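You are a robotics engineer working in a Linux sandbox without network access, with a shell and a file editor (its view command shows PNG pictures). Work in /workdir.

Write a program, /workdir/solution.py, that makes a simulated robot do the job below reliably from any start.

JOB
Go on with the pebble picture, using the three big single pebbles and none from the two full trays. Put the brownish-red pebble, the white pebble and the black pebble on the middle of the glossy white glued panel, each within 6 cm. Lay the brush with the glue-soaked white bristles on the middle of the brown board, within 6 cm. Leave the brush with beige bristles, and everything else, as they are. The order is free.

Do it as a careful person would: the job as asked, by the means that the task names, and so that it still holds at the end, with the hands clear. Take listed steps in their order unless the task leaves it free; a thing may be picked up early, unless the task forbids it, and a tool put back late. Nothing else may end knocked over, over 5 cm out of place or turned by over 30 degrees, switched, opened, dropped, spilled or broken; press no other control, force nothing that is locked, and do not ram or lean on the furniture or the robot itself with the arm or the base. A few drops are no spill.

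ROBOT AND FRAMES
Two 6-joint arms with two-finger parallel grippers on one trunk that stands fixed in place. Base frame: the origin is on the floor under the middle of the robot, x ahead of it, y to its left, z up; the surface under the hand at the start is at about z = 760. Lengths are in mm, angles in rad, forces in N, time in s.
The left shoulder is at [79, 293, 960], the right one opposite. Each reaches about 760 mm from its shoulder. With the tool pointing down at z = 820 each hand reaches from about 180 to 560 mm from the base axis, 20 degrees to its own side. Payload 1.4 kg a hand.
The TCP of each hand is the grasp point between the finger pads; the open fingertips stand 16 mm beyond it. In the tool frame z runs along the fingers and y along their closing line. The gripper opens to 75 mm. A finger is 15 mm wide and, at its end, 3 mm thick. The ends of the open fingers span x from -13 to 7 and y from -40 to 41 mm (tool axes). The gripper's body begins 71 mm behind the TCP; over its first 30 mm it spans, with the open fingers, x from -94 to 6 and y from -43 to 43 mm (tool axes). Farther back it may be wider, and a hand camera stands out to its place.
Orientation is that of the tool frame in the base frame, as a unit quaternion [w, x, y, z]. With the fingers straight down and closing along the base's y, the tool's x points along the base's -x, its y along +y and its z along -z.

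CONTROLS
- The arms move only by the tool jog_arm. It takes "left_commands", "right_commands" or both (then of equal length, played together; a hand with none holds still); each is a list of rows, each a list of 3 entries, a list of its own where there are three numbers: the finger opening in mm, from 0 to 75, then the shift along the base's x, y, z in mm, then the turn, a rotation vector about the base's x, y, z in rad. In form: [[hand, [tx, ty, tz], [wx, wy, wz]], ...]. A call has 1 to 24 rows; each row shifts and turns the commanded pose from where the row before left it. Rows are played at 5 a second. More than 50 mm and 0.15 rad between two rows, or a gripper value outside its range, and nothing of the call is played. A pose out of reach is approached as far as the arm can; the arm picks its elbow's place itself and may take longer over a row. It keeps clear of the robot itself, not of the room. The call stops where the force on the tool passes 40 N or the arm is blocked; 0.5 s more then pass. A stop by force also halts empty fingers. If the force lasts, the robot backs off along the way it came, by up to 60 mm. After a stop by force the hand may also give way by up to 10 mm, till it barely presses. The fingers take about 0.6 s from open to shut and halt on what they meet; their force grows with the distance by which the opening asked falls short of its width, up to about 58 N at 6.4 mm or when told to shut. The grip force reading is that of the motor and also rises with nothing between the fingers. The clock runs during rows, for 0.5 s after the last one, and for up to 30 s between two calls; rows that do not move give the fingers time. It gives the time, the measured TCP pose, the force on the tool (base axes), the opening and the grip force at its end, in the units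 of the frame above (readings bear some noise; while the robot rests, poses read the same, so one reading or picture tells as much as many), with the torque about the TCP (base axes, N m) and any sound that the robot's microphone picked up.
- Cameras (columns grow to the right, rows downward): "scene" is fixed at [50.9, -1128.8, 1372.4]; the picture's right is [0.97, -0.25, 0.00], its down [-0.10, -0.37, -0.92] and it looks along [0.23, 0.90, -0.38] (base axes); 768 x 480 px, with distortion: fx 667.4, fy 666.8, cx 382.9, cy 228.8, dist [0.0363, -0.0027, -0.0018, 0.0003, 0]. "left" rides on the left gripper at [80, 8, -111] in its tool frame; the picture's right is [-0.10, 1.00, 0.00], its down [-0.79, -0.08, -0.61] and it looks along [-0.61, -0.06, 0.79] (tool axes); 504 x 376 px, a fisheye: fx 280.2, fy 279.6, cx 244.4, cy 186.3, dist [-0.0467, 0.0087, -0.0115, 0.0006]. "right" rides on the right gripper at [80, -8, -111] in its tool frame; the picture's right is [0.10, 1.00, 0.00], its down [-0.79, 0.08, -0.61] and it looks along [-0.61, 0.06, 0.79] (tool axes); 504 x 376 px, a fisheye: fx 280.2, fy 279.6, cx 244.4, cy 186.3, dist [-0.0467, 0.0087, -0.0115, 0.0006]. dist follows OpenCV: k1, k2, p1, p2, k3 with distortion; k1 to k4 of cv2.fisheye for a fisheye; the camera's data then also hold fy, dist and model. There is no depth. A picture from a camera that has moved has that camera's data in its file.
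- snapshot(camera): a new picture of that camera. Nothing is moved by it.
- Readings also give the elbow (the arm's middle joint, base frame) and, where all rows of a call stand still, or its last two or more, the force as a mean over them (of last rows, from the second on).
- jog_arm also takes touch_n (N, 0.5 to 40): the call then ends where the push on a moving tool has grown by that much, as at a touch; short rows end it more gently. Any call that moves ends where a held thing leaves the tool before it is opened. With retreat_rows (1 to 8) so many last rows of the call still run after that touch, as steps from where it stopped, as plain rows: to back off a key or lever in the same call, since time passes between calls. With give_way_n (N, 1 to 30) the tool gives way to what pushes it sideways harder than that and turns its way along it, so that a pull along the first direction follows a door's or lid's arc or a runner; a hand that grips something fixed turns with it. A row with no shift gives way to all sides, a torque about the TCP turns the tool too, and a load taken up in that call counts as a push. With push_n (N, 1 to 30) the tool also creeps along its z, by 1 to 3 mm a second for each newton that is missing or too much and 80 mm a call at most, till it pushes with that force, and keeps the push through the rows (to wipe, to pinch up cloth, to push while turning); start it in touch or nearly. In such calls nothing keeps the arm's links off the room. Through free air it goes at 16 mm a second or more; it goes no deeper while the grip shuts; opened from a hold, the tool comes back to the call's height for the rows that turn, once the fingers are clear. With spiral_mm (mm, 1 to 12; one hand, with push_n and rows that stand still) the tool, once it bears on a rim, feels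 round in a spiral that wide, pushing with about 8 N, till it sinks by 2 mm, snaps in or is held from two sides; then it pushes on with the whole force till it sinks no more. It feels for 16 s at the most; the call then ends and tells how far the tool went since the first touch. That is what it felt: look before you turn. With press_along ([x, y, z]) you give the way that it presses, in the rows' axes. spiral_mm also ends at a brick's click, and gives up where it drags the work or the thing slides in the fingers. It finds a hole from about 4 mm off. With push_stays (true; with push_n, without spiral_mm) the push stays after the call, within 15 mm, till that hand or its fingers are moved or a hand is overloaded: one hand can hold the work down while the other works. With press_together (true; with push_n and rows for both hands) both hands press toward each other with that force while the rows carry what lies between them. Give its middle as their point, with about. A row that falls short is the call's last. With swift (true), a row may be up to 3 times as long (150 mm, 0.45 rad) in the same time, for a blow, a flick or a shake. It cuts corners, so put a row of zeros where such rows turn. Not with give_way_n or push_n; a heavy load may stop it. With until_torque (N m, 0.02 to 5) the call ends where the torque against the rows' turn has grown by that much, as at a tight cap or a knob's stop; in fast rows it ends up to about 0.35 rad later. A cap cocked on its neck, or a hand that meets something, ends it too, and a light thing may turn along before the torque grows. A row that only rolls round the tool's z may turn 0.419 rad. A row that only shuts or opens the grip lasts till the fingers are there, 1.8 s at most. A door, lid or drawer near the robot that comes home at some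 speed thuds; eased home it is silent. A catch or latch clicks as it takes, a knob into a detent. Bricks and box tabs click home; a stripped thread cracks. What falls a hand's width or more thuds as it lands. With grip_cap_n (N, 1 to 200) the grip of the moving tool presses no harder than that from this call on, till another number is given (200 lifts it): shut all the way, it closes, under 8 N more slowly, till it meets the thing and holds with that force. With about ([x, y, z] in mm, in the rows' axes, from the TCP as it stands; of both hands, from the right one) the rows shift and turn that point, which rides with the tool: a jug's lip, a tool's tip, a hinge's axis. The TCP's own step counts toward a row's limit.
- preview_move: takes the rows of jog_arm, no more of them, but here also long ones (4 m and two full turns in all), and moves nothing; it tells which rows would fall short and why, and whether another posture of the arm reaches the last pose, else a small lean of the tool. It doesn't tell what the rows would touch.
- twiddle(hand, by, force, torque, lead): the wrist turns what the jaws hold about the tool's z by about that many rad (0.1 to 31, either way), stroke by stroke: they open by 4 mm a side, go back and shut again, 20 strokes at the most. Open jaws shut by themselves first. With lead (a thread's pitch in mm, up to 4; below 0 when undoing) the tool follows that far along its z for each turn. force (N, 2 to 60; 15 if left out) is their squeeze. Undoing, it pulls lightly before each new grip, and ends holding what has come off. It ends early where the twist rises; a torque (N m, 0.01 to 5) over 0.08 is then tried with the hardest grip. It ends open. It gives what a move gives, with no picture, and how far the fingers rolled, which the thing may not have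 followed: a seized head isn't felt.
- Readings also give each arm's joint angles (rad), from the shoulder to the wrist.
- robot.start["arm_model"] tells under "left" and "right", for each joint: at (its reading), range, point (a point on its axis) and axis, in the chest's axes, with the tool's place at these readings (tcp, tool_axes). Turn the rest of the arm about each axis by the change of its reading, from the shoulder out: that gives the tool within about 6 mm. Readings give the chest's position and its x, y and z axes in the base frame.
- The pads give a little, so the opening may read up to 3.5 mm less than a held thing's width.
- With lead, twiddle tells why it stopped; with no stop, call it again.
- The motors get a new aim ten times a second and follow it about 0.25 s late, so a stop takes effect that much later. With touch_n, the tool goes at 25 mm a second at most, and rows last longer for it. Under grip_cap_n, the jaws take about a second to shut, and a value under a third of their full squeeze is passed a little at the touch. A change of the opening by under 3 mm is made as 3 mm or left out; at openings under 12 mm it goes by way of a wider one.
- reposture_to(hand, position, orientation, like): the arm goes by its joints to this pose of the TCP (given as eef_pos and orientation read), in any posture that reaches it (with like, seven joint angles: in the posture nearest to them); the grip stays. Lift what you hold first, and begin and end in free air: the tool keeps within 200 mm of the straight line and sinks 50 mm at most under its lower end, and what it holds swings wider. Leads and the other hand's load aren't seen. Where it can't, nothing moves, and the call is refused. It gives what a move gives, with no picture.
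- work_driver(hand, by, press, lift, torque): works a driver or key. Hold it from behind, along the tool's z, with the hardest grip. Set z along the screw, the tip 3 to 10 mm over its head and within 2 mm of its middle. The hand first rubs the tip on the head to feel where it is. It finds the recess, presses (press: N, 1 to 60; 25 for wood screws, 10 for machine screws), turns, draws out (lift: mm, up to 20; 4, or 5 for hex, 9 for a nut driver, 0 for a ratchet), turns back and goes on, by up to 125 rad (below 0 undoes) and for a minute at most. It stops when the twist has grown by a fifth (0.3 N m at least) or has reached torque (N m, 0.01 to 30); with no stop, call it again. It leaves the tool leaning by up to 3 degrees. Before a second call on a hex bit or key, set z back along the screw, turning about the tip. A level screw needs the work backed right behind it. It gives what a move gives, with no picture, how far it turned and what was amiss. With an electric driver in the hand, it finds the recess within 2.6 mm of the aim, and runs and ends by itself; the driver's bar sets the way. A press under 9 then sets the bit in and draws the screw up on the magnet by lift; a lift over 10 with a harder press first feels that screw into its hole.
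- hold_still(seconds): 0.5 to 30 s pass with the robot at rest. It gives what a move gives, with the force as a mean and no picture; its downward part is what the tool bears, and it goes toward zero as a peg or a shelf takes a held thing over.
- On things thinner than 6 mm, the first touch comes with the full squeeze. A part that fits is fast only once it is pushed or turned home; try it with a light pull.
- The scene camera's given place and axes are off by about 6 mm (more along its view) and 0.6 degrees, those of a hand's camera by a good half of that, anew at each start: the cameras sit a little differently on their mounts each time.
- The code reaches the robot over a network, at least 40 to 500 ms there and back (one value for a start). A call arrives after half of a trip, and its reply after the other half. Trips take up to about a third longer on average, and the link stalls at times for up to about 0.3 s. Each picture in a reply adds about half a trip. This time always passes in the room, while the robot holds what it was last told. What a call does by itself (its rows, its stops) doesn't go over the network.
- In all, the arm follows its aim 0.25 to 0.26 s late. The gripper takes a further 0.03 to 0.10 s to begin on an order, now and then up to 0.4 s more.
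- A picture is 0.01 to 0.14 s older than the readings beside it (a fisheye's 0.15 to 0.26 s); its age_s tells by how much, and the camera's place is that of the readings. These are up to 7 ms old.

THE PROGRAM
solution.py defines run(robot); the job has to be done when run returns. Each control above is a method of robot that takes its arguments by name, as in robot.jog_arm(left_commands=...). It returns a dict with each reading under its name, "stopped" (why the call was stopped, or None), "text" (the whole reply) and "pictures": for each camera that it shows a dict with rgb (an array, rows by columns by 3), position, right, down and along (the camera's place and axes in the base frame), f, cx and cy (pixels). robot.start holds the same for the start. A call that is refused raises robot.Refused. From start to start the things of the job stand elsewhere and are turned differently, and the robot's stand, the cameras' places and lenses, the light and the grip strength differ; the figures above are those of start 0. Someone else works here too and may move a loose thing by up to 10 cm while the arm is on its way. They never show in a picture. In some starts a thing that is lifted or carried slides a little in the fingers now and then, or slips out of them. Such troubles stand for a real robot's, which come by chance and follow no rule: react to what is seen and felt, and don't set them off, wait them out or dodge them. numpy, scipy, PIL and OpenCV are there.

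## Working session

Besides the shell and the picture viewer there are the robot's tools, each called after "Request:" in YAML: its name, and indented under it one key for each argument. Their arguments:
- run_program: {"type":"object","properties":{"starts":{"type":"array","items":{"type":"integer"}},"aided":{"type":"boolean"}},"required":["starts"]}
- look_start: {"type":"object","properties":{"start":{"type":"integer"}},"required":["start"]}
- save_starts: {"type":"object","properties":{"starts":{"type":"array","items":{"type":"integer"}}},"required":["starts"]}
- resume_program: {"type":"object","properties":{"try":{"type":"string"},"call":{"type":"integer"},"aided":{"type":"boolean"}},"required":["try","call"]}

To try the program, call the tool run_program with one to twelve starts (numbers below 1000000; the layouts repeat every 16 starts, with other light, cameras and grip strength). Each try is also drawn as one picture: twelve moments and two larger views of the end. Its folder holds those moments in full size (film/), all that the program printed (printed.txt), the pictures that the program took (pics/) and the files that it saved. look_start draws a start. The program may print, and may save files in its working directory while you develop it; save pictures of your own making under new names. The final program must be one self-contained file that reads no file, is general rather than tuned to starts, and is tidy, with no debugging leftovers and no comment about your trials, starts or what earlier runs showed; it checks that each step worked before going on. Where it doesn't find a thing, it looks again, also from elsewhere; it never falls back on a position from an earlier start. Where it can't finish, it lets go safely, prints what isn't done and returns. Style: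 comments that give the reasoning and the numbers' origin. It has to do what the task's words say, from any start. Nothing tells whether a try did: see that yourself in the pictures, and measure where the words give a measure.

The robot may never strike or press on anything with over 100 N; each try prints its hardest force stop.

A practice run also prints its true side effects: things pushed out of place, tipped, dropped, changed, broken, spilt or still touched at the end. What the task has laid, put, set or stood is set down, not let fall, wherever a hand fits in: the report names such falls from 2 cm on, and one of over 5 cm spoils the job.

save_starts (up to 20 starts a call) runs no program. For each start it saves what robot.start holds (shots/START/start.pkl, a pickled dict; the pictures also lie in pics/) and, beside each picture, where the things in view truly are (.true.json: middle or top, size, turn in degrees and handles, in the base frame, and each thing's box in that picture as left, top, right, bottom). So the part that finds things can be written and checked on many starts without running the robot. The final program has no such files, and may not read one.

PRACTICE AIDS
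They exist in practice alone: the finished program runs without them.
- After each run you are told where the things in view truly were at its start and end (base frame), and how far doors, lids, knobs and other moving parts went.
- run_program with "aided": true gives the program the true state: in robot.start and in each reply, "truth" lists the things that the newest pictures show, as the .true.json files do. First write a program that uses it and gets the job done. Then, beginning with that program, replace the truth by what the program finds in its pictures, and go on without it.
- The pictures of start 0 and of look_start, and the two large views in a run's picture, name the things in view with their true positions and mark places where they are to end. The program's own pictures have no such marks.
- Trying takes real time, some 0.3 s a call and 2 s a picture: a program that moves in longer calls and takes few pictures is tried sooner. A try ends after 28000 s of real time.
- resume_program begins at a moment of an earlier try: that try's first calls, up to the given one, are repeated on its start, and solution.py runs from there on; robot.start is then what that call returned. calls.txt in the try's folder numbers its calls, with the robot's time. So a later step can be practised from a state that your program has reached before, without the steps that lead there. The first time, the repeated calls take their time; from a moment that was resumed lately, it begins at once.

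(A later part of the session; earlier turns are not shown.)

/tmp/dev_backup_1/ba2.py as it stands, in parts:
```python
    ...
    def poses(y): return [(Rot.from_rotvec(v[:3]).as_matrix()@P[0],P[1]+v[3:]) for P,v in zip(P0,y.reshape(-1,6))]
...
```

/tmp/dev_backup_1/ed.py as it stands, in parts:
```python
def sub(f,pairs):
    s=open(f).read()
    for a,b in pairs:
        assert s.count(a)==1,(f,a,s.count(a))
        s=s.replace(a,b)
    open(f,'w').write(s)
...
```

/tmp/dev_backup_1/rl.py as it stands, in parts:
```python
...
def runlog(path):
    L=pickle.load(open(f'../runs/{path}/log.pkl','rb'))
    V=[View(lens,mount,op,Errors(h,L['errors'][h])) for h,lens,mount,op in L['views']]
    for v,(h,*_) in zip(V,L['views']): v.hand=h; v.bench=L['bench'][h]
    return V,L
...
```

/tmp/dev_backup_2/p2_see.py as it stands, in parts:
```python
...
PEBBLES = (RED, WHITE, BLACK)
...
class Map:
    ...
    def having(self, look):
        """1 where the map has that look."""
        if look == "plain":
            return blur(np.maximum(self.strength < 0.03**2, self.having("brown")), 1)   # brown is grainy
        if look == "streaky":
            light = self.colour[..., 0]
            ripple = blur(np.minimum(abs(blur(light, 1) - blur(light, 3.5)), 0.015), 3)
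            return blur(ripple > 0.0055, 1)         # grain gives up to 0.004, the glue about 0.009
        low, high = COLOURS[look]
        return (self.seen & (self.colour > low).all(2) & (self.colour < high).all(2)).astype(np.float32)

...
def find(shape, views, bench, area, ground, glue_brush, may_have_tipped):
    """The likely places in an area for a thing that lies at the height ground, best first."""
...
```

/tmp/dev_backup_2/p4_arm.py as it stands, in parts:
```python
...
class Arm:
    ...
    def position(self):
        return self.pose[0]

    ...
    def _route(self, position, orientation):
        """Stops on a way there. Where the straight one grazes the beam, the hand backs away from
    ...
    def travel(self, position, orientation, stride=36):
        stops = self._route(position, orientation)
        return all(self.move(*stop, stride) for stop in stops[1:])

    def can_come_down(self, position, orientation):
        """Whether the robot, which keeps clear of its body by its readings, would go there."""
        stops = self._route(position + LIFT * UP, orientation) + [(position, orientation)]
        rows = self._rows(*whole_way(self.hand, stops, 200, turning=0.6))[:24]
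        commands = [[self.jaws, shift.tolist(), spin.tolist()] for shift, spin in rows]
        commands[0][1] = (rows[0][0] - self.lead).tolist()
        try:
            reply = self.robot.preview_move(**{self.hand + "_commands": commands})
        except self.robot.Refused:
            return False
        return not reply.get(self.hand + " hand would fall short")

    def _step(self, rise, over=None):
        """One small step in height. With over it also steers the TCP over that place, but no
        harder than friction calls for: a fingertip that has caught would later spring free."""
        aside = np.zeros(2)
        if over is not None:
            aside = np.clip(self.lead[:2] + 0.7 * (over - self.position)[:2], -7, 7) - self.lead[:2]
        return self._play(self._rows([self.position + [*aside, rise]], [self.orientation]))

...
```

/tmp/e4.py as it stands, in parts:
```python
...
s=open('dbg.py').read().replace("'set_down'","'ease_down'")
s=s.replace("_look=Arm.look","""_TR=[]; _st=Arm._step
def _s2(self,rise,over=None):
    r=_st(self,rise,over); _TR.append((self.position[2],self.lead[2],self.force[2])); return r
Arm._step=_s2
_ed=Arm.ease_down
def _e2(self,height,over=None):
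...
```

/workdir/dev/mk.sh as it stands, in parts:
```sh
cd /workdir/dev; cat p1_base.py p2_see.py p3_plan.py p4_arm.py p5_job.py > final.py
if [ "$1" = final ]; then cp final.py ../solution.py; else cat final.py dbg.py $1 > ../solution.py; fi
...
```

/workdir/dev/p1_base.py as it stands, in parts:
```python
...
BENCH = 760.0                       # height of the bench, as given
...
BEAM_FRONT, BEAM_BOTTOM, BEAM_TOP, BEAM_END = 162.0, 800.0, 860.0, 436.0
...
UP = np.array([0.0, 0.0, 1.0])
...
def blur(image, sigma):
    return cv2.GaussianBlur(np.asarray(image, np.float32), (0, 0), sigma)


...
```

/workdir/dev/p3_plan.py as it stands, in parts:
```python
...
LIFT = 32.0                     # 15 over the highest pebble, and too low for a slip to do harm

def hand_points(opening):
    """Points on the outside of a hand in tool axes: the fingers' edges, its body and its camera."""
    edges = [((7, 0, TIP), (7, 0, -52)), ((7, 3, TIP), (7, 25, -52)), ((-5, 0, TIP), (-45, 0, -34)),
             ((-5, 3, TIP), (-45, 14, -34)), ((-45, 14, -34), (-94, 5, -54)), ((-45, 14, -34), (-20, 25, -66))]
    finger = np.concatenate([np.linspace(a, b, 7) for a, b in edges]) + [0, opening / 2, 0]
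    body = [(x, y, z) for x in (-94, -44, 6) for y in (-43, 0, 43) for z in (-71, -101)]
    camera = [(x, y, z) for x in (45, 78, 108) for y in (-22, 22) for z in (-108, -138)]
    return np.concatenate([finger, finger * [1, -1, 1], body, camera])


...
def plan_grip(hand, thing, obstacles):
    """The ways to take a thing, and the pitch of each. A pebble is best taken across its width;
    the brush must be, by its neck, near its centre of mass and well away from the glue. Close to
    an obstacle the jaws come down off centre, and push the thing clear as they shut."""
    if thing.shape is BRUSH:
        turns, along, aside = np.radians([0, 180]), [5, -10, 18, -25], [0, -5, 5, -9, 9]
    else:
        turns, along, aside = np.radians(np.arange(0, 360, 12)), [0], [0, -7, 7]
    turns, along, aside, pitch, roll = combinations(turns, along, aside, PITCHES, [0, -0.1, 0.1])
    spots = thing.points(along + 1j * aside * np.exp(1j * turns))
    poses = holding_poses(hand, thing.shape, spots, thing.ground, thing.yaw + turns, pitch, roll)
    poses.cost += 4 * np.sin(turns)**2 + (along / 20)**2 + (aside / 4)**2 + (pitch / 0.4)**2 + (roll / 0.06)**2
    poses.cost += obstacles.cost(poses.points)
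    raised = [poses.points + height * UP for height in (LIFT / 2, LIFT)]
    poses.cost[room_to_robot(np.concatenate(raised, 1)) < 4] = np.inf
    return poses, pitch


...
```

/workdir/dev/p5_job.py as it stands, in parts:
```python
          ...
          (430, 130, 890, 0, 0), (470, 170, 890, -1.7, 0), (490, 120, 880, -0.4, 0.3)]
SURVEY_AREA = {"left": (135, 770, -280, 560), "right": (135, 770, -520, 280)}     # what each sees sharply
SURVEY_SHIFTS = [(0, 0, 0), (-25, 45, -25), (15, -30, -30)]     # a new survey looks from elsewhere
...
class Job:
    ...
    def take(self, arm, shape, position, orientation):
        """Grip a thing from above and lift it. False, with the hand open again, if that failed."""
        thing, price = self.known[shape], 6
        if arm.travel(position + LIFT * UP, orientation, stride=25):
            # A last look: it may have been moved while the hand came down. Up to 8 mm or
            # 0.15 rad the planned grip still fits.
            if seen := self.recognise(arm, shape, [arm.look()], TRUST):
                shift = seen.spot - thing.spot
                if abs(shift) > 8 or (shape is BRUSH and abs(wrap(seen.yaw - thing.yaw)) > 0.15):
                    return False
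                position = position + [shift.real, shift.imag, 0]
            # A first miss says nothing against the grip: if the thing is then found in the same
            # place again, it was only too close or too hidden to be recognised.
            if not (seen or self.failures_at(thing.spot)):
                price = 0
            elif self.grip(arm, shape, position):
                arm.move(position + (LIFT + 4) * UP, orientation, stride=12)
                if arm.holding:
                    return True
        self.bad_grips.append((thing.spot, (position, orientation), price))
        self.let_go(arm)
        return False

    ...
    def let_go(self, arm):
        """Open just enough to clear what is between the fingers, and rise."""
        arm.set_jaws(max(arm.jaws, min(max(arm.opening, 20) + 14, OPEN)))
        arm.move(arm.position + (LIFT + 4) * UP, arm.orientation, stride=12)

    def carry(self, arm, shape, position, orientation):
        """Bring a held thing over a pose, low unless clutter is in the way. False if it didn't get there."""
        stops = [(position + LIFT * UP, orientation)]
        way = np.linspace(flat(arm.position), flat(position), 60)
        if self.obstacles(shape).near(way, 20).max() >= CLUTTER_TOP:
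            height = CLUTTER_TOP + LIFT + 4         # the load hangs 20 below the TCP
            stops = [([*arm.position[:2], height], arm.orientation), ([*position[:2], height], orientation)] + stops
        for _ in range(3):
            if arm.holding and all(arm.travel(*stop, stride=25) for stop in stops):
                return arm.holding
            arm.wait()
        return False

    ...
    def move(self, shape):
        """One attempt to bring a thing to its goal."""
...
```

```bash
cd /workdir/dev; export OMP_NUM_THREADS=1; cat > /tmp/e11.py <<'E'
import sys; sys.path.insert(0,'/workdir/dev')
from ed import *
sub('/workdir/dev/p2_see.py',[
('''            return blur(np.maximum(self.strength < 0.03**2, self.having("brown")), 1)   # brown is grainy
''','''            # The grain of the brown board and the deepening shade under the beam are no jumble.
            under_beam = self.area[0] + self.step * np.arange(len(self.seen))[:, None] < BEAM_FRONT
            return blur((self.strength < 0.03**2) | (self.having("brown") > 0) | under_beam, 1)
''')])
sub('/workdir/dev/p3_plan.py',[
('''def hand_points(opening):''','''def above(position, height=LIFT):
    """The place at that height on the way down to a grip: straight over it or, where the fingers
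    have to slant in under the beam's edge, so far out that the TCP comes from 22 in front of it."""
    out = np.maximum(BEAM_FRONT + 22 - position[..., :1], 0) * np.clip(height / LIFT, 0, 1)
    return position + out * [1, 0, 0] + height * UP


def hand_points(opening):'''),
('''    raised = [poses.points + height * UP for height in (LIFT / 2, LIFT)]
''','''    raised = [poses.points + (above(poses.position, height) - poses.position)[:, None]
              for height in (LIFT / 2, LIFT)]
'''),
])
sub('/workdir/dev/p4_arm.py',[
("self._route(position + LIFT * UP, orientation)","self._route(above(position), orientation)"),
('''            aside = np.clip(self.lead[:2] + 0.7 * (over - self.position)[:2], -7, 7) - self.lead[:2]
''','''            miss = above(over, self.position[2] + rise - over[2]) - self.position
            aside = np.clip(self.lead[:2] + 0.7 * miss[:2], -7, 7) - self.lead[:2]
'''),
])
sub('/workdir/dev/p5_job.py',[
("(135, 770, -280, 560), \"right\": (135,","(140, 770, -280, 560), \"right\": (140,"),
("arm.travel(position + LIFT * UP, orientation, stride=25)","arm.travel(above(position), orientation, stride=25)"),
("arm.move(position + (LIFT + 4) * UP, orientation, stride=12)","arm.move(above(position, LIFT + 4), orientation, stride=12)"),
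("arm.move(arm.position + (LIFT + 4) * UP, arm.orientation, stride=12)","arm.move(above(arm.position, LIFT + 4), arm.orientation, stride=12)"),
("stops = [(position + LIFT * UP, orientation)]","stops = [(above(position), orientation)]"),
])
E
python /tmp/e11.py; bash mk.sh x_resume.py; python d22.py; cat > d23.py <<'E'
exec(open('rl.py').read())
import os
for d in sorted(glob.glob('../runs/019*')+glob.glob('../runs/023*')+glob.glob('../runs/026*')+glob.glob('../runs/022*')):
    V,L=runlog(os.path.basename(d)); out=[]
    sets=[V[:7],V[7:14]]+([V[43:50],V[66:73],V[80:87]] if '1010' in d else [])
    for vs in sets:
        ar=(140,230,-280,560) if vs[0].hand=='left' else (140,230,-520,280)
        for sh in PEBBLES:
            c=[x for x in find(sh,vs,vs[0].bench,ar,BENCH,None,True) if x.spot.real<176 and x.score>.4]
            if c: out.append('%s %s(%d %d %.2f%s)'%(vs[0].hand[0],sh.name[:3],c[0].spot.real,c[0].spot.imag,c[0].score,'E'*c[0].on_edge))
    print(d[8:],*out,flush=True)
E
timeout 550 python d23.py
```

```text
1323 final.py
35 fit 0.67 (164-156j) [1.18, 1.25]
43 fit 0.79 (164-157j) [1.18, 1.16]
66 fit 0.81 (163-156j) [1.18, 1.01]
80 fit 0.88 (164-157j) [1.18, 1.06]
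94 fit 0.81 (165-157j) [1.18, 1.09]
(163-156j) cost 13.0 tcp [ 178. -161.  883.] cam [ 267. -194.  981.] [160.  -8.   0.]
   grip 0 cost 3.8 room 8.1 [ 169. -156.  780.] [ 0. 24.  0.]
   grip 1.05 cost 6.9 room 8.0 [ 169. -156.  780.] [ 0. 24. -0.]
(170-152j) cost 7.0 tcp [ 183. -160.  883.] cam [ 265. -207.  981.] [150.  -8.   0.]
   grip 0 cost 1.3 room 15.1 [ 176. -152.  780.] [ 0. 24.  0.]
   grip 1.05 cost 4.4 room 15.0 [ 176. -152.  780.] [ 0. 24. -0.]
(178-147j) cost 5.1 tcp [ 205. -162.  879.] cam [ 298. -216.  964.] [150. -16.   0.]
   grip 0 cost 0.5 room 18.3 [ 182. -147.  780.] [ 0. 16.  0.]
   grip 1.05 cost 3.5 room 18.1 [ 182. -147.  780.] [ 0. 16.  0.]
(155-100j) cost 12.7 tcp [ 203. -140.  865.] cam [ 301. -223.  912.] [140. -34.   0.]
   no grip
   no grip
019_start151 l bla(160 -17 0.49E) r bla(162 43 0.56E)
019_start152 r bla(166 -147 0.49E)
019_start160 l bla(157 417 0.44E) r bla(161 -280 0.44E)
019_start161 l bla(160 -88 0.54E) r bla(163 -300 0.48E)
019_start162 l bla(160 -65 0.53E) r bla(167 -287 0.49E)
019_start163 r bla(160 -261 0.41E)
022_start165 l whi(157 245 0.53E) l bla(157 157 0.57E) r whi(158 -190 0.41E) r bla(156 -74 0.58E)
022_start166 l bla(162 -92 0.53E) r bla(160 70 0.64E)
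022_start168 l bla(161 277 0.51E) r bla(164 -182 0.47E)
022_start170 l bla(160 280 0.47E) r bla(165 -132 0.48E)
022_start171 l bla(160 -67 0.46E) r bla(166 -290 0.50E)
022_start173 l bla(160 415 0.53E) r bla(158 -297 0.50E)
023_start169 l bla(172 320 0.42E) r bla(160 -62 0.43E)
023_start172 l bla(161 -19 0.46E) r bla(162 -294 0.50E)
023_start174 l bla(160 -63 0.41E) r bla(161 11 0.42E)
023_start175 l bla(156 50 0.53E) r whi(158 -306 0.47E) r bla(157 -159 0.70E)
023_start177 l bla(155 47 0.47E) r bla(165 -186 0.47E)
023_start180 l whi(158 202 0.40E) l bla(157 158 0.71E) r whi(157 -281 0.47E) r bla(157 -167 0.54E)
026_start1010 l bla(161 273 0.48E) r bla(160 -301 0.47E) r bla(164 -156 0.79) r bla(163 -156 0.75) r bla(164 -156 0.88)
026_start1026 l bla(160 419 0.52E) r bla(160 -304 0.49E)
026_start1042 r bla(159 62 0.47E)
```

```bash
cd /workdir/dev; ls; cat mk.sh; cat p1_base.py
```

```text
ba.py
ba2.py
ba3.py
beam.py
c1.py
c10.py
c11.py
c12.py
c2.py
c3.py
c4.py
c5.py
c6.py
c7.py
c8.py
c9.py
cal1.pkl
cal3.pkl
cal7.pkl
calib.pkl
camerr.py
d1.py
d10.py
d11.py
d12.py
d13.py
d14.py
d15.py
d16.py
d17.py
d18.py
d19.py
d2.py
d20.py
d21.py
d22.py
d23.py
d3.py
d4.py
d5.py
d6.py
d7.py
d8.py
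d9.py
data.py
dbg.py
ed.py
final.py
fing.py
free.pkl
kin.py
lib.py
mk.sh
p1_base.py
p2_see.py
p3_plan.py
p4_arm.py
p5_job.py
rl.py
st.sh
t_fric.py
t_prev.py
t_survey.py
tips.py
truepose.py
v1.py
v2.py
x1left.pkl
x1right.pkl
x3left.pkl
x3right.pkl
x7left.pkl
x7right.pkl
x_relay.py
x_resume.py
x_slip.py
x_slip2.py
cd /workdir/dev; cat p1_base.py p2_see.py p3_plan.py p4_arm.py p5_job.py > final.py
if [ "$1" = final ]; then cp final.py ../solution.py; else cat final.py dbg.py $1 > ../solution.py; fi
python -m py_compile ../solution.py && wc -l final.py
"""Three loose pebbles onto the glued panel, the glue brush onto the brown board.

Each hand first photographs the bench from several poses. These pictures show where things lie
and, by their overlap, how far the hand truly is from its readings. Each thing is then looked at
again from close by, gripped just above the bench, carried low, set down by touch and checked in
a new picture. Lengths are in mm, angles in rad, forces in N, all in the base frame.
"""
from collections import Counter
from dataclasses import dataclass, replace

import cv2
import numpy as np
from scipy.spatial.transform import Rotation

# ---------------------------------------------------------------------------------------------
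# The room and the robot

BENCH = 760.0                       # height of the bench, as given
PLATE_TOP = BENCH + 8               # the panel and the board are 8 thick
TIP = 16.0                          # the fingertips stand this far beyond the TCP
OPEN = 75.0
# The beam that carries both arms overhangs the bench (triangulated in the scene camera's pictures).
BEAM_FRONT, BEAM_BOTTOM, BEAM_TOP, BEAM_END = 162.0, 800.0, 860.0, 436.0

# Link lengths, read from the arm model: each arm turns about a vertical axis at ARM_BASE, has
# three parallel pitch joints, then a side-swing joint and a roll joint that cross at the wrist.
SIDE = {"left": 1, "right": -1}
ARM_BASE = {hand: np.array([60.0, 300.0 * side, 960.0]) for hand, side in SIDE.items()}
SHOULDER_OFFSET, UPPER_ARM, FOREARM, WRIST_DROP, FOREARM_BEND = 20.0, 264.0, 252.3, 73.6, 0.243
WRIST_TO_TCP = np.array([44.0, 0.0, 167.3])     # tool axes
UP = np.array([0.0, 0.0, 1.0])
TOOL_DOWN = np.diag([-1.0, 1.0, -1.0])


def turn(vector):
    """Rotation matrix (or matrices) of rotation vectors."""
    return Rotation.from_rotvec(vector).as_matrix()


def attitude(yaw, pitch=0.0, roll=0.0):
    """Tool orientation(s). Yaw 0 has the camera on the robot's side; a positive pitch swings the
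    fingers away from the camera about their closing line; roll puts one fingertip lower."""
    angles = np.stack(np.broadcast_arrays(yaw, -np.asarray(pitch), roll), -1)
    return Rotation.from_euler("ZYX", angles).as_matrix() @ TOOL_DOWN


def wrap(angle, period=2 * np.pi):
    return (angle + period / 2) % period - period / 2


def azimuth(hand, point):
    offset = np.asarray(point)[..., :2] - ARM_BASE[hand][:2]
    return np.arctan2(offset[..., 1], offset[..., 0])


class Posture:
    """Inverse kinematics, elbow up, for one pose of the TCP or for an array of them."""

    def __init__(self, hand, position, orientation):
        base = ARM_BASE[hand]
        self.wrist = position - orientation @ WRIST_TO_TCP
        heading = azimuth(hand, self.wrist)[..., None]
        out = np.cos(heading) * [1, 0, 0] + np.sin(heading) * [0, 1, 0]
        self.pitch_axis = np.cross(UP, out)
        self.roll_axis = orientation[..., 2]

        def dot(a, b):
            return (a * b).sum(-1, keepdims=True)

        lean = np.arctan2(dot(self.roll_axis, out), -dot(self.roll_axis, UP))
        self.swing_axis = np.cos(lean) * out + np.sin(lean) * UP
        self.shoulder = base + SHOULDER_OFFSET * out
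        self.knuckle = self.wrist + WRIST_DROP * (np.cos(lean) * UP - np.sin(lean) * out)
        span = self.knuckle - self.shoulder
        stretch = np.sqrt(dot(span, span))
        rise = np.arctan2(dot(span, UP), dot(span, out))

        def corner(near, far):
            return np.arccos(np.clip((near**2 + stretch**2 - far**2) / (2 * near * stretch), -1, 1))

        upper = rise + corner(UPPER_ARM, FOREARM)
        self.elbow = self.shoulder + UPPER_ARM * (np.cos(upper) * out + np.sin(upper) * UP)
        ahead = -orientation[..., 0]
        self.stretch = stretch[..., 0]
        self.flex = (rise - corner(FOREARM, UPPER_ARM) + np.pi / 2 - FOREARM_BEND - lean)[..., 0]
        self.swing = np.arcsin(dot(self.roll_axis, self.pitch_axis))[..., 0]
        self.roll = np.arctan2(dot(np.cross(ahead, self.swing_axis), self.roll_axis),
                               dot(self.swing_axis, ahead))[..., 0]

    def reachable(self):
        """The joints' ranges (1.54, 1.54, 2.06; stretch 516) less room for the reading errors."""
        return ((self.stretch < 496) & (self.stretch > 190) & (abs(self.flex) < 1.42)
                & (abs(self.swing) < 1.3) & (abs(self.roll) < 1.92))


class Errors:
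    """How one hand and its camera truly lie against their readings.

    The values are the zero offsets of the five joints after the first (which only turns the
    hand's whole map), the wrist's sag per 100 mm of lever, the height of the arm over the bench,
    and the shift and turn of the camera on its mount. SPREAD holds their expected sizes: 2 to 6
    degrees in all at the hand, mostly from the wrist; about 3.5 mm and 0.35 degrees at the camera.
    """
    SPREAD = np.array([0.015, 0.02, 0.05, 0.035, 0.04, 0.012, 4.0] + [2.2] * 3 + [0.004] * 3)

    def __init__(self, hand, values=None):
        self.hand = hand
        self.values = np.zeros(len(self.SPREAD)) if values is None else values
        self.mount_shift, self.mount_turn = self.values[7:10], turn(self.values[10:13])
        # The TCP is read about right straight ahead of the shoulder; that anchors the map.
        home = np.array([330.0, ARM_BASE[hand][1], 850.0])
        rotation, shift = self._joint_motion(home, TOOL_DOWN)
        self.anchor = home - (rotation @ home + shift) + self.values[6] * UP

    def _joint_motion(self, position, orientation):
        arm = Posture(self.hand, position, orientation)
        offsets = self.values[:5].copy()
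        offsets[2] += self.values[5] * np.cross(arm.wrist - arm.knuckle, -UP) @ arm.pitch_axis / 100
        axes = np.array([arm.pitch_axis] * 3 + [arm.swing_axis, arm.roll_axis])
        points = arm.shoulder, arm.elbow, arm.knuckle, arm.wrist, arm.wrist
        rotation, shift = np.eye(3), np.zeros(3)
        for step, point in zip(turn(axes * offsets[:, None]), points):
            shift = shift + rotation @ (point - step @ point)
            rotation = rotation @ step
        return rotation, shift

    def true_pose(self, position, orientation):
        rotation, shift = self._joint_motion(position, orientation)
        return rotation @ position + shift + self.anchor, rotation @ orientation

    def reading_for(self, position, orientation):
        """The inverse of true_pose; the errors change slowly, so a few rounds find it."""
        p, r = np.array(position, float), orientation
        for _ in range(4):
            true_p, true_r = self.true_pose(p, r)
            p, r = p + position - true_p, orientation @ true_r.T @ r
        return p, r


def finger_corners(opening):
    """Corners of the two wedge-shaped fingers in tool axes, [2, n, 3], from the given sizes and
    their outline in the hand cameras: 3 thick at the tip, 25 at the root."""
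    outline = np.array([(6, 0, TIP), (6, 3, TIP), (-4, 0, TIP), (-4, 3, TIP), (6, 25, -52),
                        (6, 25, -66), (-45, 0, -34), (-94, 0, -54), (-20, 25, -66)], float)
    outline[:, 1] += opening / 2
    return np.array([outline * [1, -1, 1], outline])


# ---------------------------------------------------------------------------------------------
# Pictures

class View:
    """A picture of a hand's fisheye camera, with the readings under which it was taken."""

    def __init__(self, picture, mount, opening, errors):
        self.lens = picture
        self.rgb = np.ascontiguousarray(picture["rgb"][..., :3])
        self.mount, self.opening = mount, opening
        place, axes = self.read_camera(picture)
        self.read_orientation = axes @ mount[1].T
        self.read_position = place - self.read_orientation @ mount[0]
        self.correct(errors)

    @staticmethod
    def read_camera(picture):
        axes = np.array([picture["right"], picture["down"], picture["along"]], float).T
        return np.array(picture["position"], float), Rotation.from_matrix(axes).as_matrix()

    def correct(self, errors):
        self.tcp, self.tool = errors.true_pose(self.read_position, self.read_orientation)
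        self.place = self.tcp + self.tool @ (self.mount[0] + errors.mount_shift)
        self.axes = self.tool @ self.mount[1] @ errors.mount_turn

    def _distortion(self, angle):
        k, square = self.lens["dist"], angle * angle
        return 1 + square * (k[0] + square * (k[1] + square * (k[2] + square * k[3])))

    def pixels(self, points):
        local = (points - self.place) @ self.axes
        radius = np.hypot(local[..., 0], local[..., 1]) + 1e-9
        angle = np.minimum(np.arctan2(radius, local[..., 2]), 1.3)      # 1.3: beyond the picture
        scale = (angle * self._distortion(angle) / radius)[..., None]
        lens = self.lens
        return local[..., :2] * scale * [lens["f"], lens["fy"]] + [lens["cx"], lens["cy"]]

    def rays(self, pixels):
        """Directions of pixels in the camera's own axes."""
        lens = self.lens
        flat = (pixels - [lens["cx"], lens["cy"]]) / [lens["f"], lens["fy"]]
        radius = np.linalg.norm(flat, axis=-1, keepdims=True) + 1e-9
        angle = radius
        for _ in range(8):
            angle = radius / self._distortion(angle)
        return np.concatenate([flat / radius * np.sin(angle), np.cos(angle)], -1)

    def tool_pixels(self, points):
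        return self.pixels(self.tcp + np.asarray(points, float) @ self.tool.T)

    def clear_pixels(self):
        """Mask of the pixels that show neither the hand itself nor the lens's black rim."""
        height, width = self.rgb.shape[:2]
        hidden = np.zeros((height, width), np.uint8)
        palm = [(x, y, z) for x in (6, -94) for y in (-50, 50) for z in (-58, -130)] + [(-94, 0, -44)]
        for part in (*finger_corners(self.opening), palm):
            cv2.fillConvexPoly(hidden, cv2.convexHull(self.tool_pixels(part).astype(np.int32)), 1)
        rows, columns = np.mgrid[:height, :width]
        hidden[np.hypot(columns - self.lens["cx"], rows - self.lens["cy"]) > 0.97 * self.lens["f"]] = 1
        hidden[rows > self.tool_pixels((-94, 0, -44))[1]] = 1
        return 1 - cv2.dilate(hidden, np.ones((9, 9), np.uint8))


def behind_beam(camera, points):
    """Whether the robot's beam hides these points of the bench from a camera at that place.
    A camera that stands well in front of the beam sees a little way under it."""
    hidden = False
    for edge in (BEAM_BOTTOM, BEAM_TOP):
        share = np.clip((edge - points[..., 2]) / (camera[..., 2] - points[..., 2]), 0, 1)
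        crossing = points + share[..., None] * (camera - points)
        hidden = hidden | ((crossing[..., 0] < BEAM_FRONT) & (abs(crossing[..., 1]) < BEAM_END + 15))
    return hidden


SLANT = 1.9     # run over fall of a line of sight; flatter ones smear things too much to measure them


class TopView:
    """A view redrawn as a map of a level plane: rows run along x, columns along y.

    Colours are kept as logarithms, so that exposure and colour cast are mere offsets:
    light (mean), red (red over green) and yellow (green over blue).
    """

    def __init__(self, view, area, height, step, slant=SLANT):
        x0, x1, y0, y1 = area
        self.view, self.step, self.origin, self.height = view, step, np.array([x0, y0], float), height
        x, y = np.meshgrid(np.arange(x0, x1, step), np.arange(y0, y1, step), indexing="ij")
        points = np.stack([x, y, np.full(x.shape, height)], -1)
        self.pixels = view.pixels(points).astype(np.float32)
        smooth = cv2.GaussianBlur(view.rgb.astype(np.float32), (0, 0), 0.6)
        # The offset of 8 grey levels keeps the grain of black areas from counting as colour.
        rgb = cv2.remap(smooth, self.pixels, None, cv2.INTER_LINEAR)
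        log = np.log(rgb + 8)
        self.colour = log @ np.float32([[1 / 3, 1, 0], [1 / 3, -1, 1], [1 / 3, 0, -1]])
        self.seen = cv2.remap(view.clear_pixels(), self.pixels, None, cv2.INTER_NEAREST) > 0
        self.seen &= ~behind_beam(view.place, points - [4, 0, 0])
        aside, above = np.hypot(x - view.place[0], y - view.place[1]), view.place[2] - height
        self.seen &= aside < slant * above
        # How large it shows the bench; what is burnt out to white counts for a quarter.
        self.quality = 100 * above / (aside**2 + above**2) * (1 - 0.75 * blur(rgb.max(2) > 248, 3))

    def place(self, row_column):
        return self.origin + np.asarray(row_column) * self.step

    def index(self, xy):
        return (np.asarray(xy) - self.origin) / self.step


def square(size):
    return np.ones((size, size), np.uint8)


def blur(image, sigma):
    return cv2.GaussianBlur(np.asarray(image, np.float32), (0, 0), sigma)


# ---------------------------------------------------------------------------------------------
# A hand finds its own errors

WORK_AREA = (165, 770, -520, 560)       # x and y range of the bench that the hands can reach
FINGERTIPS = np.array([(6.0, -39.4, TIP), (6.0, 39.4, TIP)])    # as seen with the hand open


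def fingertip_pixels(views):
    """Where the open fingertips show: they stay dark while the bench passes behind them."""
    brightness = np.sort([v.rgb.max(2) / np.median(v.rgb[:140].max(2)) for v in views], 0)
    still = blur(brightness[-2], 0.6)
    found = []
    for u, v in views[0].tool_pixels(FINGERTIPS).round().astype(int):
        crop = cv2.resize(still[v - 18:v + 22, u - 20:u + 20], None, fx=4, fy=4, interpolation=cv2.INTER_CUBIC)
        dark = crop < np.percentile(crop, [5, 65]).mean()
        _, labels, stats, _ = cv2.connectedComponentsWithStats(dark.astype(np.uint8))
        rows, columns = np.nonzero(labels == 1 + stats[1:, cv2.CC_STAT_AREA].argmax())
        tip = rows < rows.min() + 16
        found.append([(columns[tip].mean() + 0.5) / 4 - 0.5 + u - 20, rows.min() / 4 - 0.5 + v - 18])
    return np.array(found)


def match_patches(a, b, reach):
    """Pixel pairs [n, 2, 2] of corners that two top views share, at most reach cells apart."""
    half = 10
    border = half + reach + 1
    usable = np.zeros(a.seen.shape, np.uint8)
    usable[border:-border, border:-border] = 1
    usable &= cv2.erode((a.seen & b.seen).astype(np.uint8), square(2 * half + 3))
    first, second = blur(a.colour, 1), blur(b.colour, 1)
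    corners = cv2.goodFeaturesToTrack(first[..., 0] + 2 * first[..., 1], 60, 0.003, 10, mask=usable, blockSize=9)
    pairs = []
    for column, row in [] if corners is None else corners[:, 0].astype(int):
        patch = first[row - half:row + half + 1, column - half:column + half + 1]
        if patch.std((0, 1)).max() < 0.035:         # no more than grain
            continue
        around = second[row - border + 1:row + border, column - border + 1:column + border]
        score = cv2.matchTemplate(around, patch, cv2.TM_CCOEFF_NORMED)
        _, best, _, (j, i) = cv2.minMaxLoc(score)
        rivals = score.copy()
        rivals[max(i - 3, 0):i + 4, max(j - 3, 0):j + 4] = -1
        # A straight edge or a repeated pattern fits in several places and tells nothing.
        if best < 0.85 or rivals.max() > best - 0.04 or not (0 < i < 2 * reach and 0 < j < 2 * reach):
            continue
        di, dj = (0.5 * (s[0] - s[2]) / (s[0] - 2 * s[1] + s[2] - 1e-9)
                  for s in (score[i - 1:i + 2, j], score[i, j - 1:j + 2]))
        there = b.place([row + i + di - reach, column + j + dj - reach])
        pairs.append([a.pixels[row, column], b.view.pixels(np.append(there, b.height))])
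    return np.array(pairs).reshape(-1, 2, 2)


def calibrate(hand, views):
    """Fit the errors under which all views agree about the bench and about the fingertips.
    Returns them with the number of corner pairs that then agree within 2.5 mm."""
    level = BENCH + 3.3             # most corners belong to things from 0 to 8 high
    tips = fingertip_pixels(views)
    spread = Errors.SPREAD

    def misfit(scaled, matches):
        errors = Errors(hand, scaled * spread)
        for view in views:
            view.correct(errors)
        gaps = []
        for pair, rays in matches:
            slopes = [r @ v.axes.T for v, r in zip(pair, rays)]
            slopes = [s[:, :2] / s[:, 2:] for s in slopes]
            spots = [v.place[:2] + s * (level - v.place[2]) for v, s in zip(pair, slopes)]
            # A corner's unknown height (4 mm) shifts it along the parallax, not across it.
            parallax = slopes[0] - slopes[1]
            size = np.linalg.norm(parallax, axis=1) + 1e-9
            (gx, gy), (px, py) = (spots[0] - spots[1]).T, parallax.T / size
            gaps.append(np.c_[(gx * px + gy * py) / np.hypot(1, 4 * size), gx * py - gy * px])
        return np.concatenate(gaps + [views[0].tool_pixels(FINGERTIPS) - tips])

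    scaled = np.zeros(len(spread))
    gaps = misfit(scaled, [])
    for reach in (26, 8, 5):        # cells of 1.5 mm; at first the maps differ by up to 4 cm
        tops = [TopView(view, WORK_AREA, level, 1.5, slant=1.5) for view in views]
        matches = []
        for n, a in enumerate(tops):
            for b in tops[:n]:
                pairs = match_patches(a, b, reach)
                matches.append(((a.view, b.view), (a.view.rays(pairs[:, 0]), b.view.rays(pairs[:, 1]))))
        for tolerance in (8, 4, 2, 1.5, 1.5):       # Gauss-Newton, ever stricter with outliers
            gaps = misfit(scaled, matches)
            weight = 0.4 / np.sqrt(1 + (gaps**2).sum(1) / tolerance**2)
            weight[-2:] = 1.5       # the fingertips are found to better than a pixel
            weight = np.repeat(weight, 2)
            slope = np.stack([(misfit(scaled + 1e-3 * unit, matches) - gaps).ravel() * 1e3
                              for unit in np.eye(len(spread))], 1)
            scaled = scaled - np.linalg.lstsq(np.r_[slope * weight[:, None], np.eye(len(spread))],
                                              np.r_[gaps.ravel() * weight, scaled], rcond=None)[0]
        gaps = misfit(scaled, matches)
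    return Errors(hand, scaled * spread), int((np.linalg.norm(gaps[:-2], axis=1) < 2.5).sum())
```

```bash
cd /workdir/dev; cat p2_see.py
```

```text
# ---------------------------------------------------------------------------------------------
# Finding things. Points of the bench are complex numbers here, x + iy, so a turn is a product.

# Ranges of (light, red, yellow) against the bench's own colour: each material's own values,
# widened by the difference between sunlight and shade (about 0.5, 0.1, 0.1).
COLOURS = {
    "brownish-red": ((-1.7, 0.36, 0.05), (-0.1, 0.78, 0.45)),
    "black": ((-3.0, -0.02, -0.08), (-0.6, 0.32, 0.2)),
    "stone white": ((-0.7, 0.07, -0.02), (0.7, 0.33, 0.2)),
    "metal": ((-1.0, 0.04, -0.05), (0.9, 0.30, 0.2)),
    "glue white": ((-0.6, 0.05, -0.08), (0.9, 0.30, 0.15)),     # beige bristles: yellow 0.25 to 0.3
    "wood": ((-1.2, 0.18, 0.24), (0.4, 0.48, 0.62)),
    "brown": ((-1.9, 0.55, 0.45), (-0.2, 1.6, 2.6)),
}
# Mixes of the colours in which outlines are sought, each with its blur in cells. Yellow less red
# is blind to shadows and gleams, and sets the white pebble off from the white panel by 0.05.
# The panel in turn is yellower by 0.02 than the white paper under it.
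ALL_COLOURS = (((1, 0, 0), 0.8), ((0, 2, 0), 0.8), ((0, 0, 2), 0.8))
MOSTLY_TINT = (((0, -7, 7), 1.5), ((0.4, 0, 0), 0.8), ((0, 1.7, 1.7), 0.8))
MOSTLY_YELLOW = (((0, 0, 10), 2), ((0.8, 0, 0), 0.8))


def grid(x0, x1, y0, y1, step):
    return np.add.outer(np.arange(x0, x1 + 1e-6, step), 1j * np.arange(y0, y1 + 1e-6, step)).ravel()


def ellipse(length, width, count=32):
    angle = np.linspace(0, 2 * np.pi, count, endpoint=False)
    return length / 2 * np.cos(angle) + 0.5j * width * np.sin(angle)


def rectangle(length, width):
    return np.array([1, -1, -1, 1]) * length / 2 + 0.5j * width * np.array([1, 1, -1, -1])


@dataclass(eq=False)
class Shape:
    """What a thing looks like from above, about its middle, with its length along x."""
    name: str
    corners: np.ndarray
    height: float               # of its outline over what it lies on
    parts: list                 # (look, points, share of them that must have it); the first is the main one
    step: float = 1.25          # mm to a cell of the maps in which it is sought
    faint: float = 0.01         # the slope of colour per mm from which an edge counts
    period: float = np.pi       # the turn after which it looks the same
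    mix: tuple = ALL_COLOURS
    sure: float = 0.64          # the score that proves it: over a look-alike's 0.6, under its own 0.7
    edgewise: tuple = ()        # its corners when a fall has left it on its narrow side

    def __post_init__(self):
        self.radius = abs(self.corners).max()
        ring = np.append(self.corners, self.corners[0])
        run = np.r_[0, np.cumsum(abs(np.diff(ring)))]
        count = int(np.clip(run[-1] / 3, 32, 100))
        stops = (np.arange(count) + 0.5) * run[-1] / count
        self.outline = np.interp(stops, run, ring)
        along = np.interp(stops + 0.3, run, ring) - self.outline
        self.normals = 1j * along / abs(along)


def mirrored(side):
    return np.r_[side, np.conj(side[::-1])]


def pebble(colour, name, length, width, height, mix=ALL_COLOURS):
    """A single pebble has plain ground around it; one in a full tray has not."""
    return Shape(name, ellipse(length, width), height / 2,
                 [(colour, np.r_[0, ellipse(8, 6, 4), ellipse(18, 13, 8)], 0.85),
                  ("plain", np.concatenate([ellipse(size, size, 12) for size in (52, 66, 80)]), 0.65)],
                 mix=mix, edgewise=(ellipse(length, height + 3),))


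def brush(name, *bristles):
    """On its edge the handle is 8 wide from straight above, and about 12 when seen at a slant."""
    flat_side = [-82 + 2j, -79 + 5.5j, -72 + 8j, -50 + 8.5j, -5 + 6.7j, 10 + 7.2j, 22 + 10j,
                 56 + 10.5j, 78 + 13j, 82 + 11j]
    narrow_side = np.array([-82 + 3.5j, 30 + 4j, 56 + 5j, 72 + 6j, 82 + 2.5j])
    return Shape(name, mirrored(flat_side), 6,
                 [("wood", grid(-74, 30, -2, 2, 4), 0.9), ("metal", grid(41, 53, -4, 4, 4), 0.7), *bristles],
                 period=2 * np.pi, edgewise=(mirrored(narrow_side), mirrored(narrow_side + 2j)))


# The things' own sizes: length, width and height.
RED = pebble("brownish-red", "brownish-red pebble", 32, 25, 17)
WHITE = pebble("stone white", "white pebble", 30, 24, 15, MOSTLY_TINT)
BLACK = pebble("black", "black pebble", 31, 23, 12)
PEBBLES = (RED, WHITE, BLACK)
ANY_BRUSH = brush("brush")
BRUSH = brush("glue brush", ("glue white", grid(62, 77, -4, 4, 4), 0.9))
# The streaks of its glue tell the panel from the white paper under it and from a bare panel.
# The fingers and what has been laid there hide up to a third of either plate.
PANEL = Shape("glued panel", rectangle(190, 150), 7,
              [("glue white", grid(-80, 80, -60, 60, 20), 0.72), ("streaky", grid(-84, 84, -63, 63, 14), 0.7)],
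              step=1.75, faint=0.005, mix=MOSTLY_YELLOW, sure=0.68)
BOARD = Shape("brown board", rectangle(190, 170), 7, [("brown", grid(-88, 88, -78, 80, 19.5), 0.68)], step=1.75)


@dataclass
class Found:
    shape: Shape
    spot: complex
    yaw: float
    score: float
    ground: float = BENCH       # height of what it lies on
    on_edge: bool = False

    @property
    def top(self):
        return self.ground + self.shape.height + (1 if self.shape in (PANEL, BOARD) else self.shape.height)

    def points(self, own):
        return self.spot + own * np.exp(1j * self.yaw)

    def own(self, points):
        return (points - self.spot) * np.exp(-1j * self.yaw)

    def covers(self, spot, margin=0):
        """Whether a spot lies within the thing's bounding rectangle, widened by margin."""
        own, corners = self.own(spot), self.shape.corners
        return abs(own.real) < corners.real.max() + margin and abs(own.imag) < corners.imag.max() + margin


class Map:
    """Views blended into one top view, each counting most where it shows the bench best."""

    def __init__(self, views, area, height, step, bench=0):
        total = weights = 0
        for view in views:
            top = TopView(view, area, height, step)
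            shared = top.seen & (weights > 0)
            if shared.sum() > 200:                  # the exposure differs from picture to picture
                top.colour[..., 0] -= np.median(top.colour[shared, 0] - total[shared, 0] / weights[shared])
            inside = cv2.distanceTransform(top.seen.astype(np.uint8), cv2.DIST_L2, 3)
            weight = top.quality**4 * (np.minimum(inside, 25 / step) * step / 25)**2    # fade out over 25 mm
            total, weights = total + top.colour * weight[..., None], weights + weight
        self.area, self.step, self.seen = area, step, weights > 0
        self.colour = (total / (weights[..., None] + 1e-20) - bench).astype(np.float32)
        self.strength = self.edges(ALL_COLOURS)[1]

    def edges(self, mix):
        """Direction and strength of the edges in a mix of the colours. Slopes per mm, squared as
        complex numbers, tell how an edge runs whichever side is the brighter; the blur lets a
        thin line count like a step."""
        smooth = np.dstack([blur(self.colour @ np.float32(weights), sigma) for weights, sigma in mix])
        slope = (np.gradient(smooth, axis=0) + 1j * np.gradient(smooth, axis=1)) / self.step
        squared, inner = (slope**2).sum(2), cv2.erode(self.seen.astype(np.uint8), square(7))
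        direction = blur(np.dstack([squared.real, squared.imag]) * inner[..., None], 1) * inner[..., None]
        return direction, blur((abs(slope)**2).sum(2) * inner, 1) * inner

    def sample(self, image, points):
        """The image's values at an array [m, n] of points; remap takes under 32768 rows at a time."""
        cells = (points - complex(self.area[0], self.area[2])).astype(np.complex64) / self.step
        rows, columns = np.ascontiguousarray(cells.real), np.ascontiguousarray(cells.imag)
        return np.concatenate([cv2.remap(image, columns[n:n + 30000], rows[n:n + 30000], cv2.INTER_LINEAR)
                               for n in range(0, len(cells), 30000)])

    def having(self, look):
        """1 where the map has that look."""
        if look == "plain":
            # The grain of the brown board and the deepening shade under the beam are no jumble.
            under_beam = self.area[0] + self.step * np.arange(len(self.seen))[:, None] < BEAM_FRONT
            return blur((self.strength < 0.03**2) | (self.having("brown") > 0) | under_beam, 1)
        if look == "streaky":
            light = self.colour[..., 0]
            ripple = blur(np.minimum(abs(blur(light, 1) - blur(light, 3.5)), 0.015), 3)
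            return blur(ripple > 0.0055, 1)         # grain gives up to 0.004, the glue about 0.009
        low, high = COLOURS[look]
        return (self.seen & (self.colour > low).all(2) & (self.colour < high).all(2)).astype(np.float32)

    def _outline_fit(self, shape, field, spots, yaws):
        """[yaw, spot]: 1 where edges run all along the outline, 0 on plain or jumbled ground."""
        fits = []
        for spin in np.exp(1j * yaws):
            edges, wanted = self.sample(field, spots[:, None] + shape.outline * spin), (shape.normals * spin)**2
            shown = np.maximum(edges[..., 2].sum(1), 0.8 * len(wanted))     # a fifth may be hidden
            fits.append((edges[..., 0] @ wanted.real + edges[..., 1] @ wanted.imag) / shown)
        return np.array(fits)

    def candidates(self, shape):
        """The likeliest places of a shape, best first, scored from 0 to 1 by outline and looks."""
        masks = [self.having(look) for look, _, _ in shape.parts]
        direction, strength = self.edges(shape.mix)
        # All edges count alike for the score; for the exact place the strong ones count for more.
        all_edges, strong_edges = (np.dstack([direction / (strength + faint**2)[..., None], strength > 0])
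                                   for faint in (shape.faint, 5 * shape.faint))

        def score(spots, yaws):
            scores = self._outline_fit(shape, all_edges, spots, yaws)
            scores[scores < 0.3] = 0                # not worth a look at the colours
            i, j = np.nonzero(scores)
            for mask, (_, points, needed) in zip(masks, shape.parts) if len(i) else ():
                shares = self.sample(mask, spots[j, None] + points * np.exp(1j * yaws[i, None])).mean(1)
                scores[i, j] *= np.minimum(shares / needed, 1)**2
            return scores

        spots = grid(*self.area, 2 * self.step)
        middle = blur(masks[0], abs(shape.corners.imag).max() / 2 / self.step)
        spots = spots[self.sample(middle, spots[:, None])[:, 0] > 0.48]
        if not len(spots):
            return []
        yaw_step = min(3 * self.step / shape.radius, 0.4)
        yaws = np.arange(0, shape.period, yaw_step)
        scores, found = score(spots, yaws), []
        while scores.max() > 0.2 and len(found) < 5:
            i, j = np.unravel_index(scores.argmax(), scores.shape)
            scores[:, abs(spots - spots[j]) < 20] = 0
            near = spots[j] + self.step * grid(-2, 2, -2, 2, 1 / 3)
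            turns = yaws[i] + yaw_step * np.linspace(-1.5, 1.5, 13)
            fits = self._outline_fit(shape, strong_edges, near, turns)
            i, j = np.unravel_index(fits.argmax(), fits.shape)
            found.append(Found(shape, near[j], turns[i], score(near[j:j + 1], turns[i:i + 1]).item()))
        return sorted(found, key=lambda f: -f.score)

    def clutter(self):
        """Points of the jumbled patches over 4 cm wide: the trays, the pots, the stacks."""
        jumbled = (blur(1 - self.having("plain"), 14 / self.step) > 0.55).astype(np.uint8)
        jumbled = cv2.morphologyEx(jumbled, cv2.MORPH_OPEN, square(int(40 / self.step)))
        points = grid(*self.area, 6)
        return points[self.sample(jumbled, points[:, None])[:, 0] > 0]


def find(shape, views, bench, area, ground, glue_brush, may_have_tipped):
    """The likely places in an area for a thing that lies at the height ground, best first."""
    chart = Map(views, area, ground + shape.height, shape.step, bench)
    candidates = chart.candidates(shape)
    for corners in shape.edgewise if may_have_tipped else ():
        narrow = replace(shape, corners=corners)
        candidates += [replace(c, shape=shape, on_edge=True) for c in chart.candidates(narrow)]
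    if shape is WHITE:          # a brush's bristles or ferrule would pass for it
        brushes = [b for b in chart.candidates(ANY_BRUSH) if b.score > 0.5] + [glue_brush] * bool(glue_brush)
        candidates = [c for c in candidates if all(abs(b.own(c.spot) - 60) > 22 for b in brushes)]
    return sorted((replace(c, ground=ground) for c in candidates), key=lambda c: -c.score)


def bench_colour(views):
    """The light blue bench fills most of the work area and is its bluest part."""
    chart = Map(views, WORK_AREA, BENCH, 4)
    colours = chart.colour[chart.seen]
    warmth = colours[:, 1] + colours[:, 2]
    return np.median(colours[warmth < np.percentile(warmth, 60)], 0)
```

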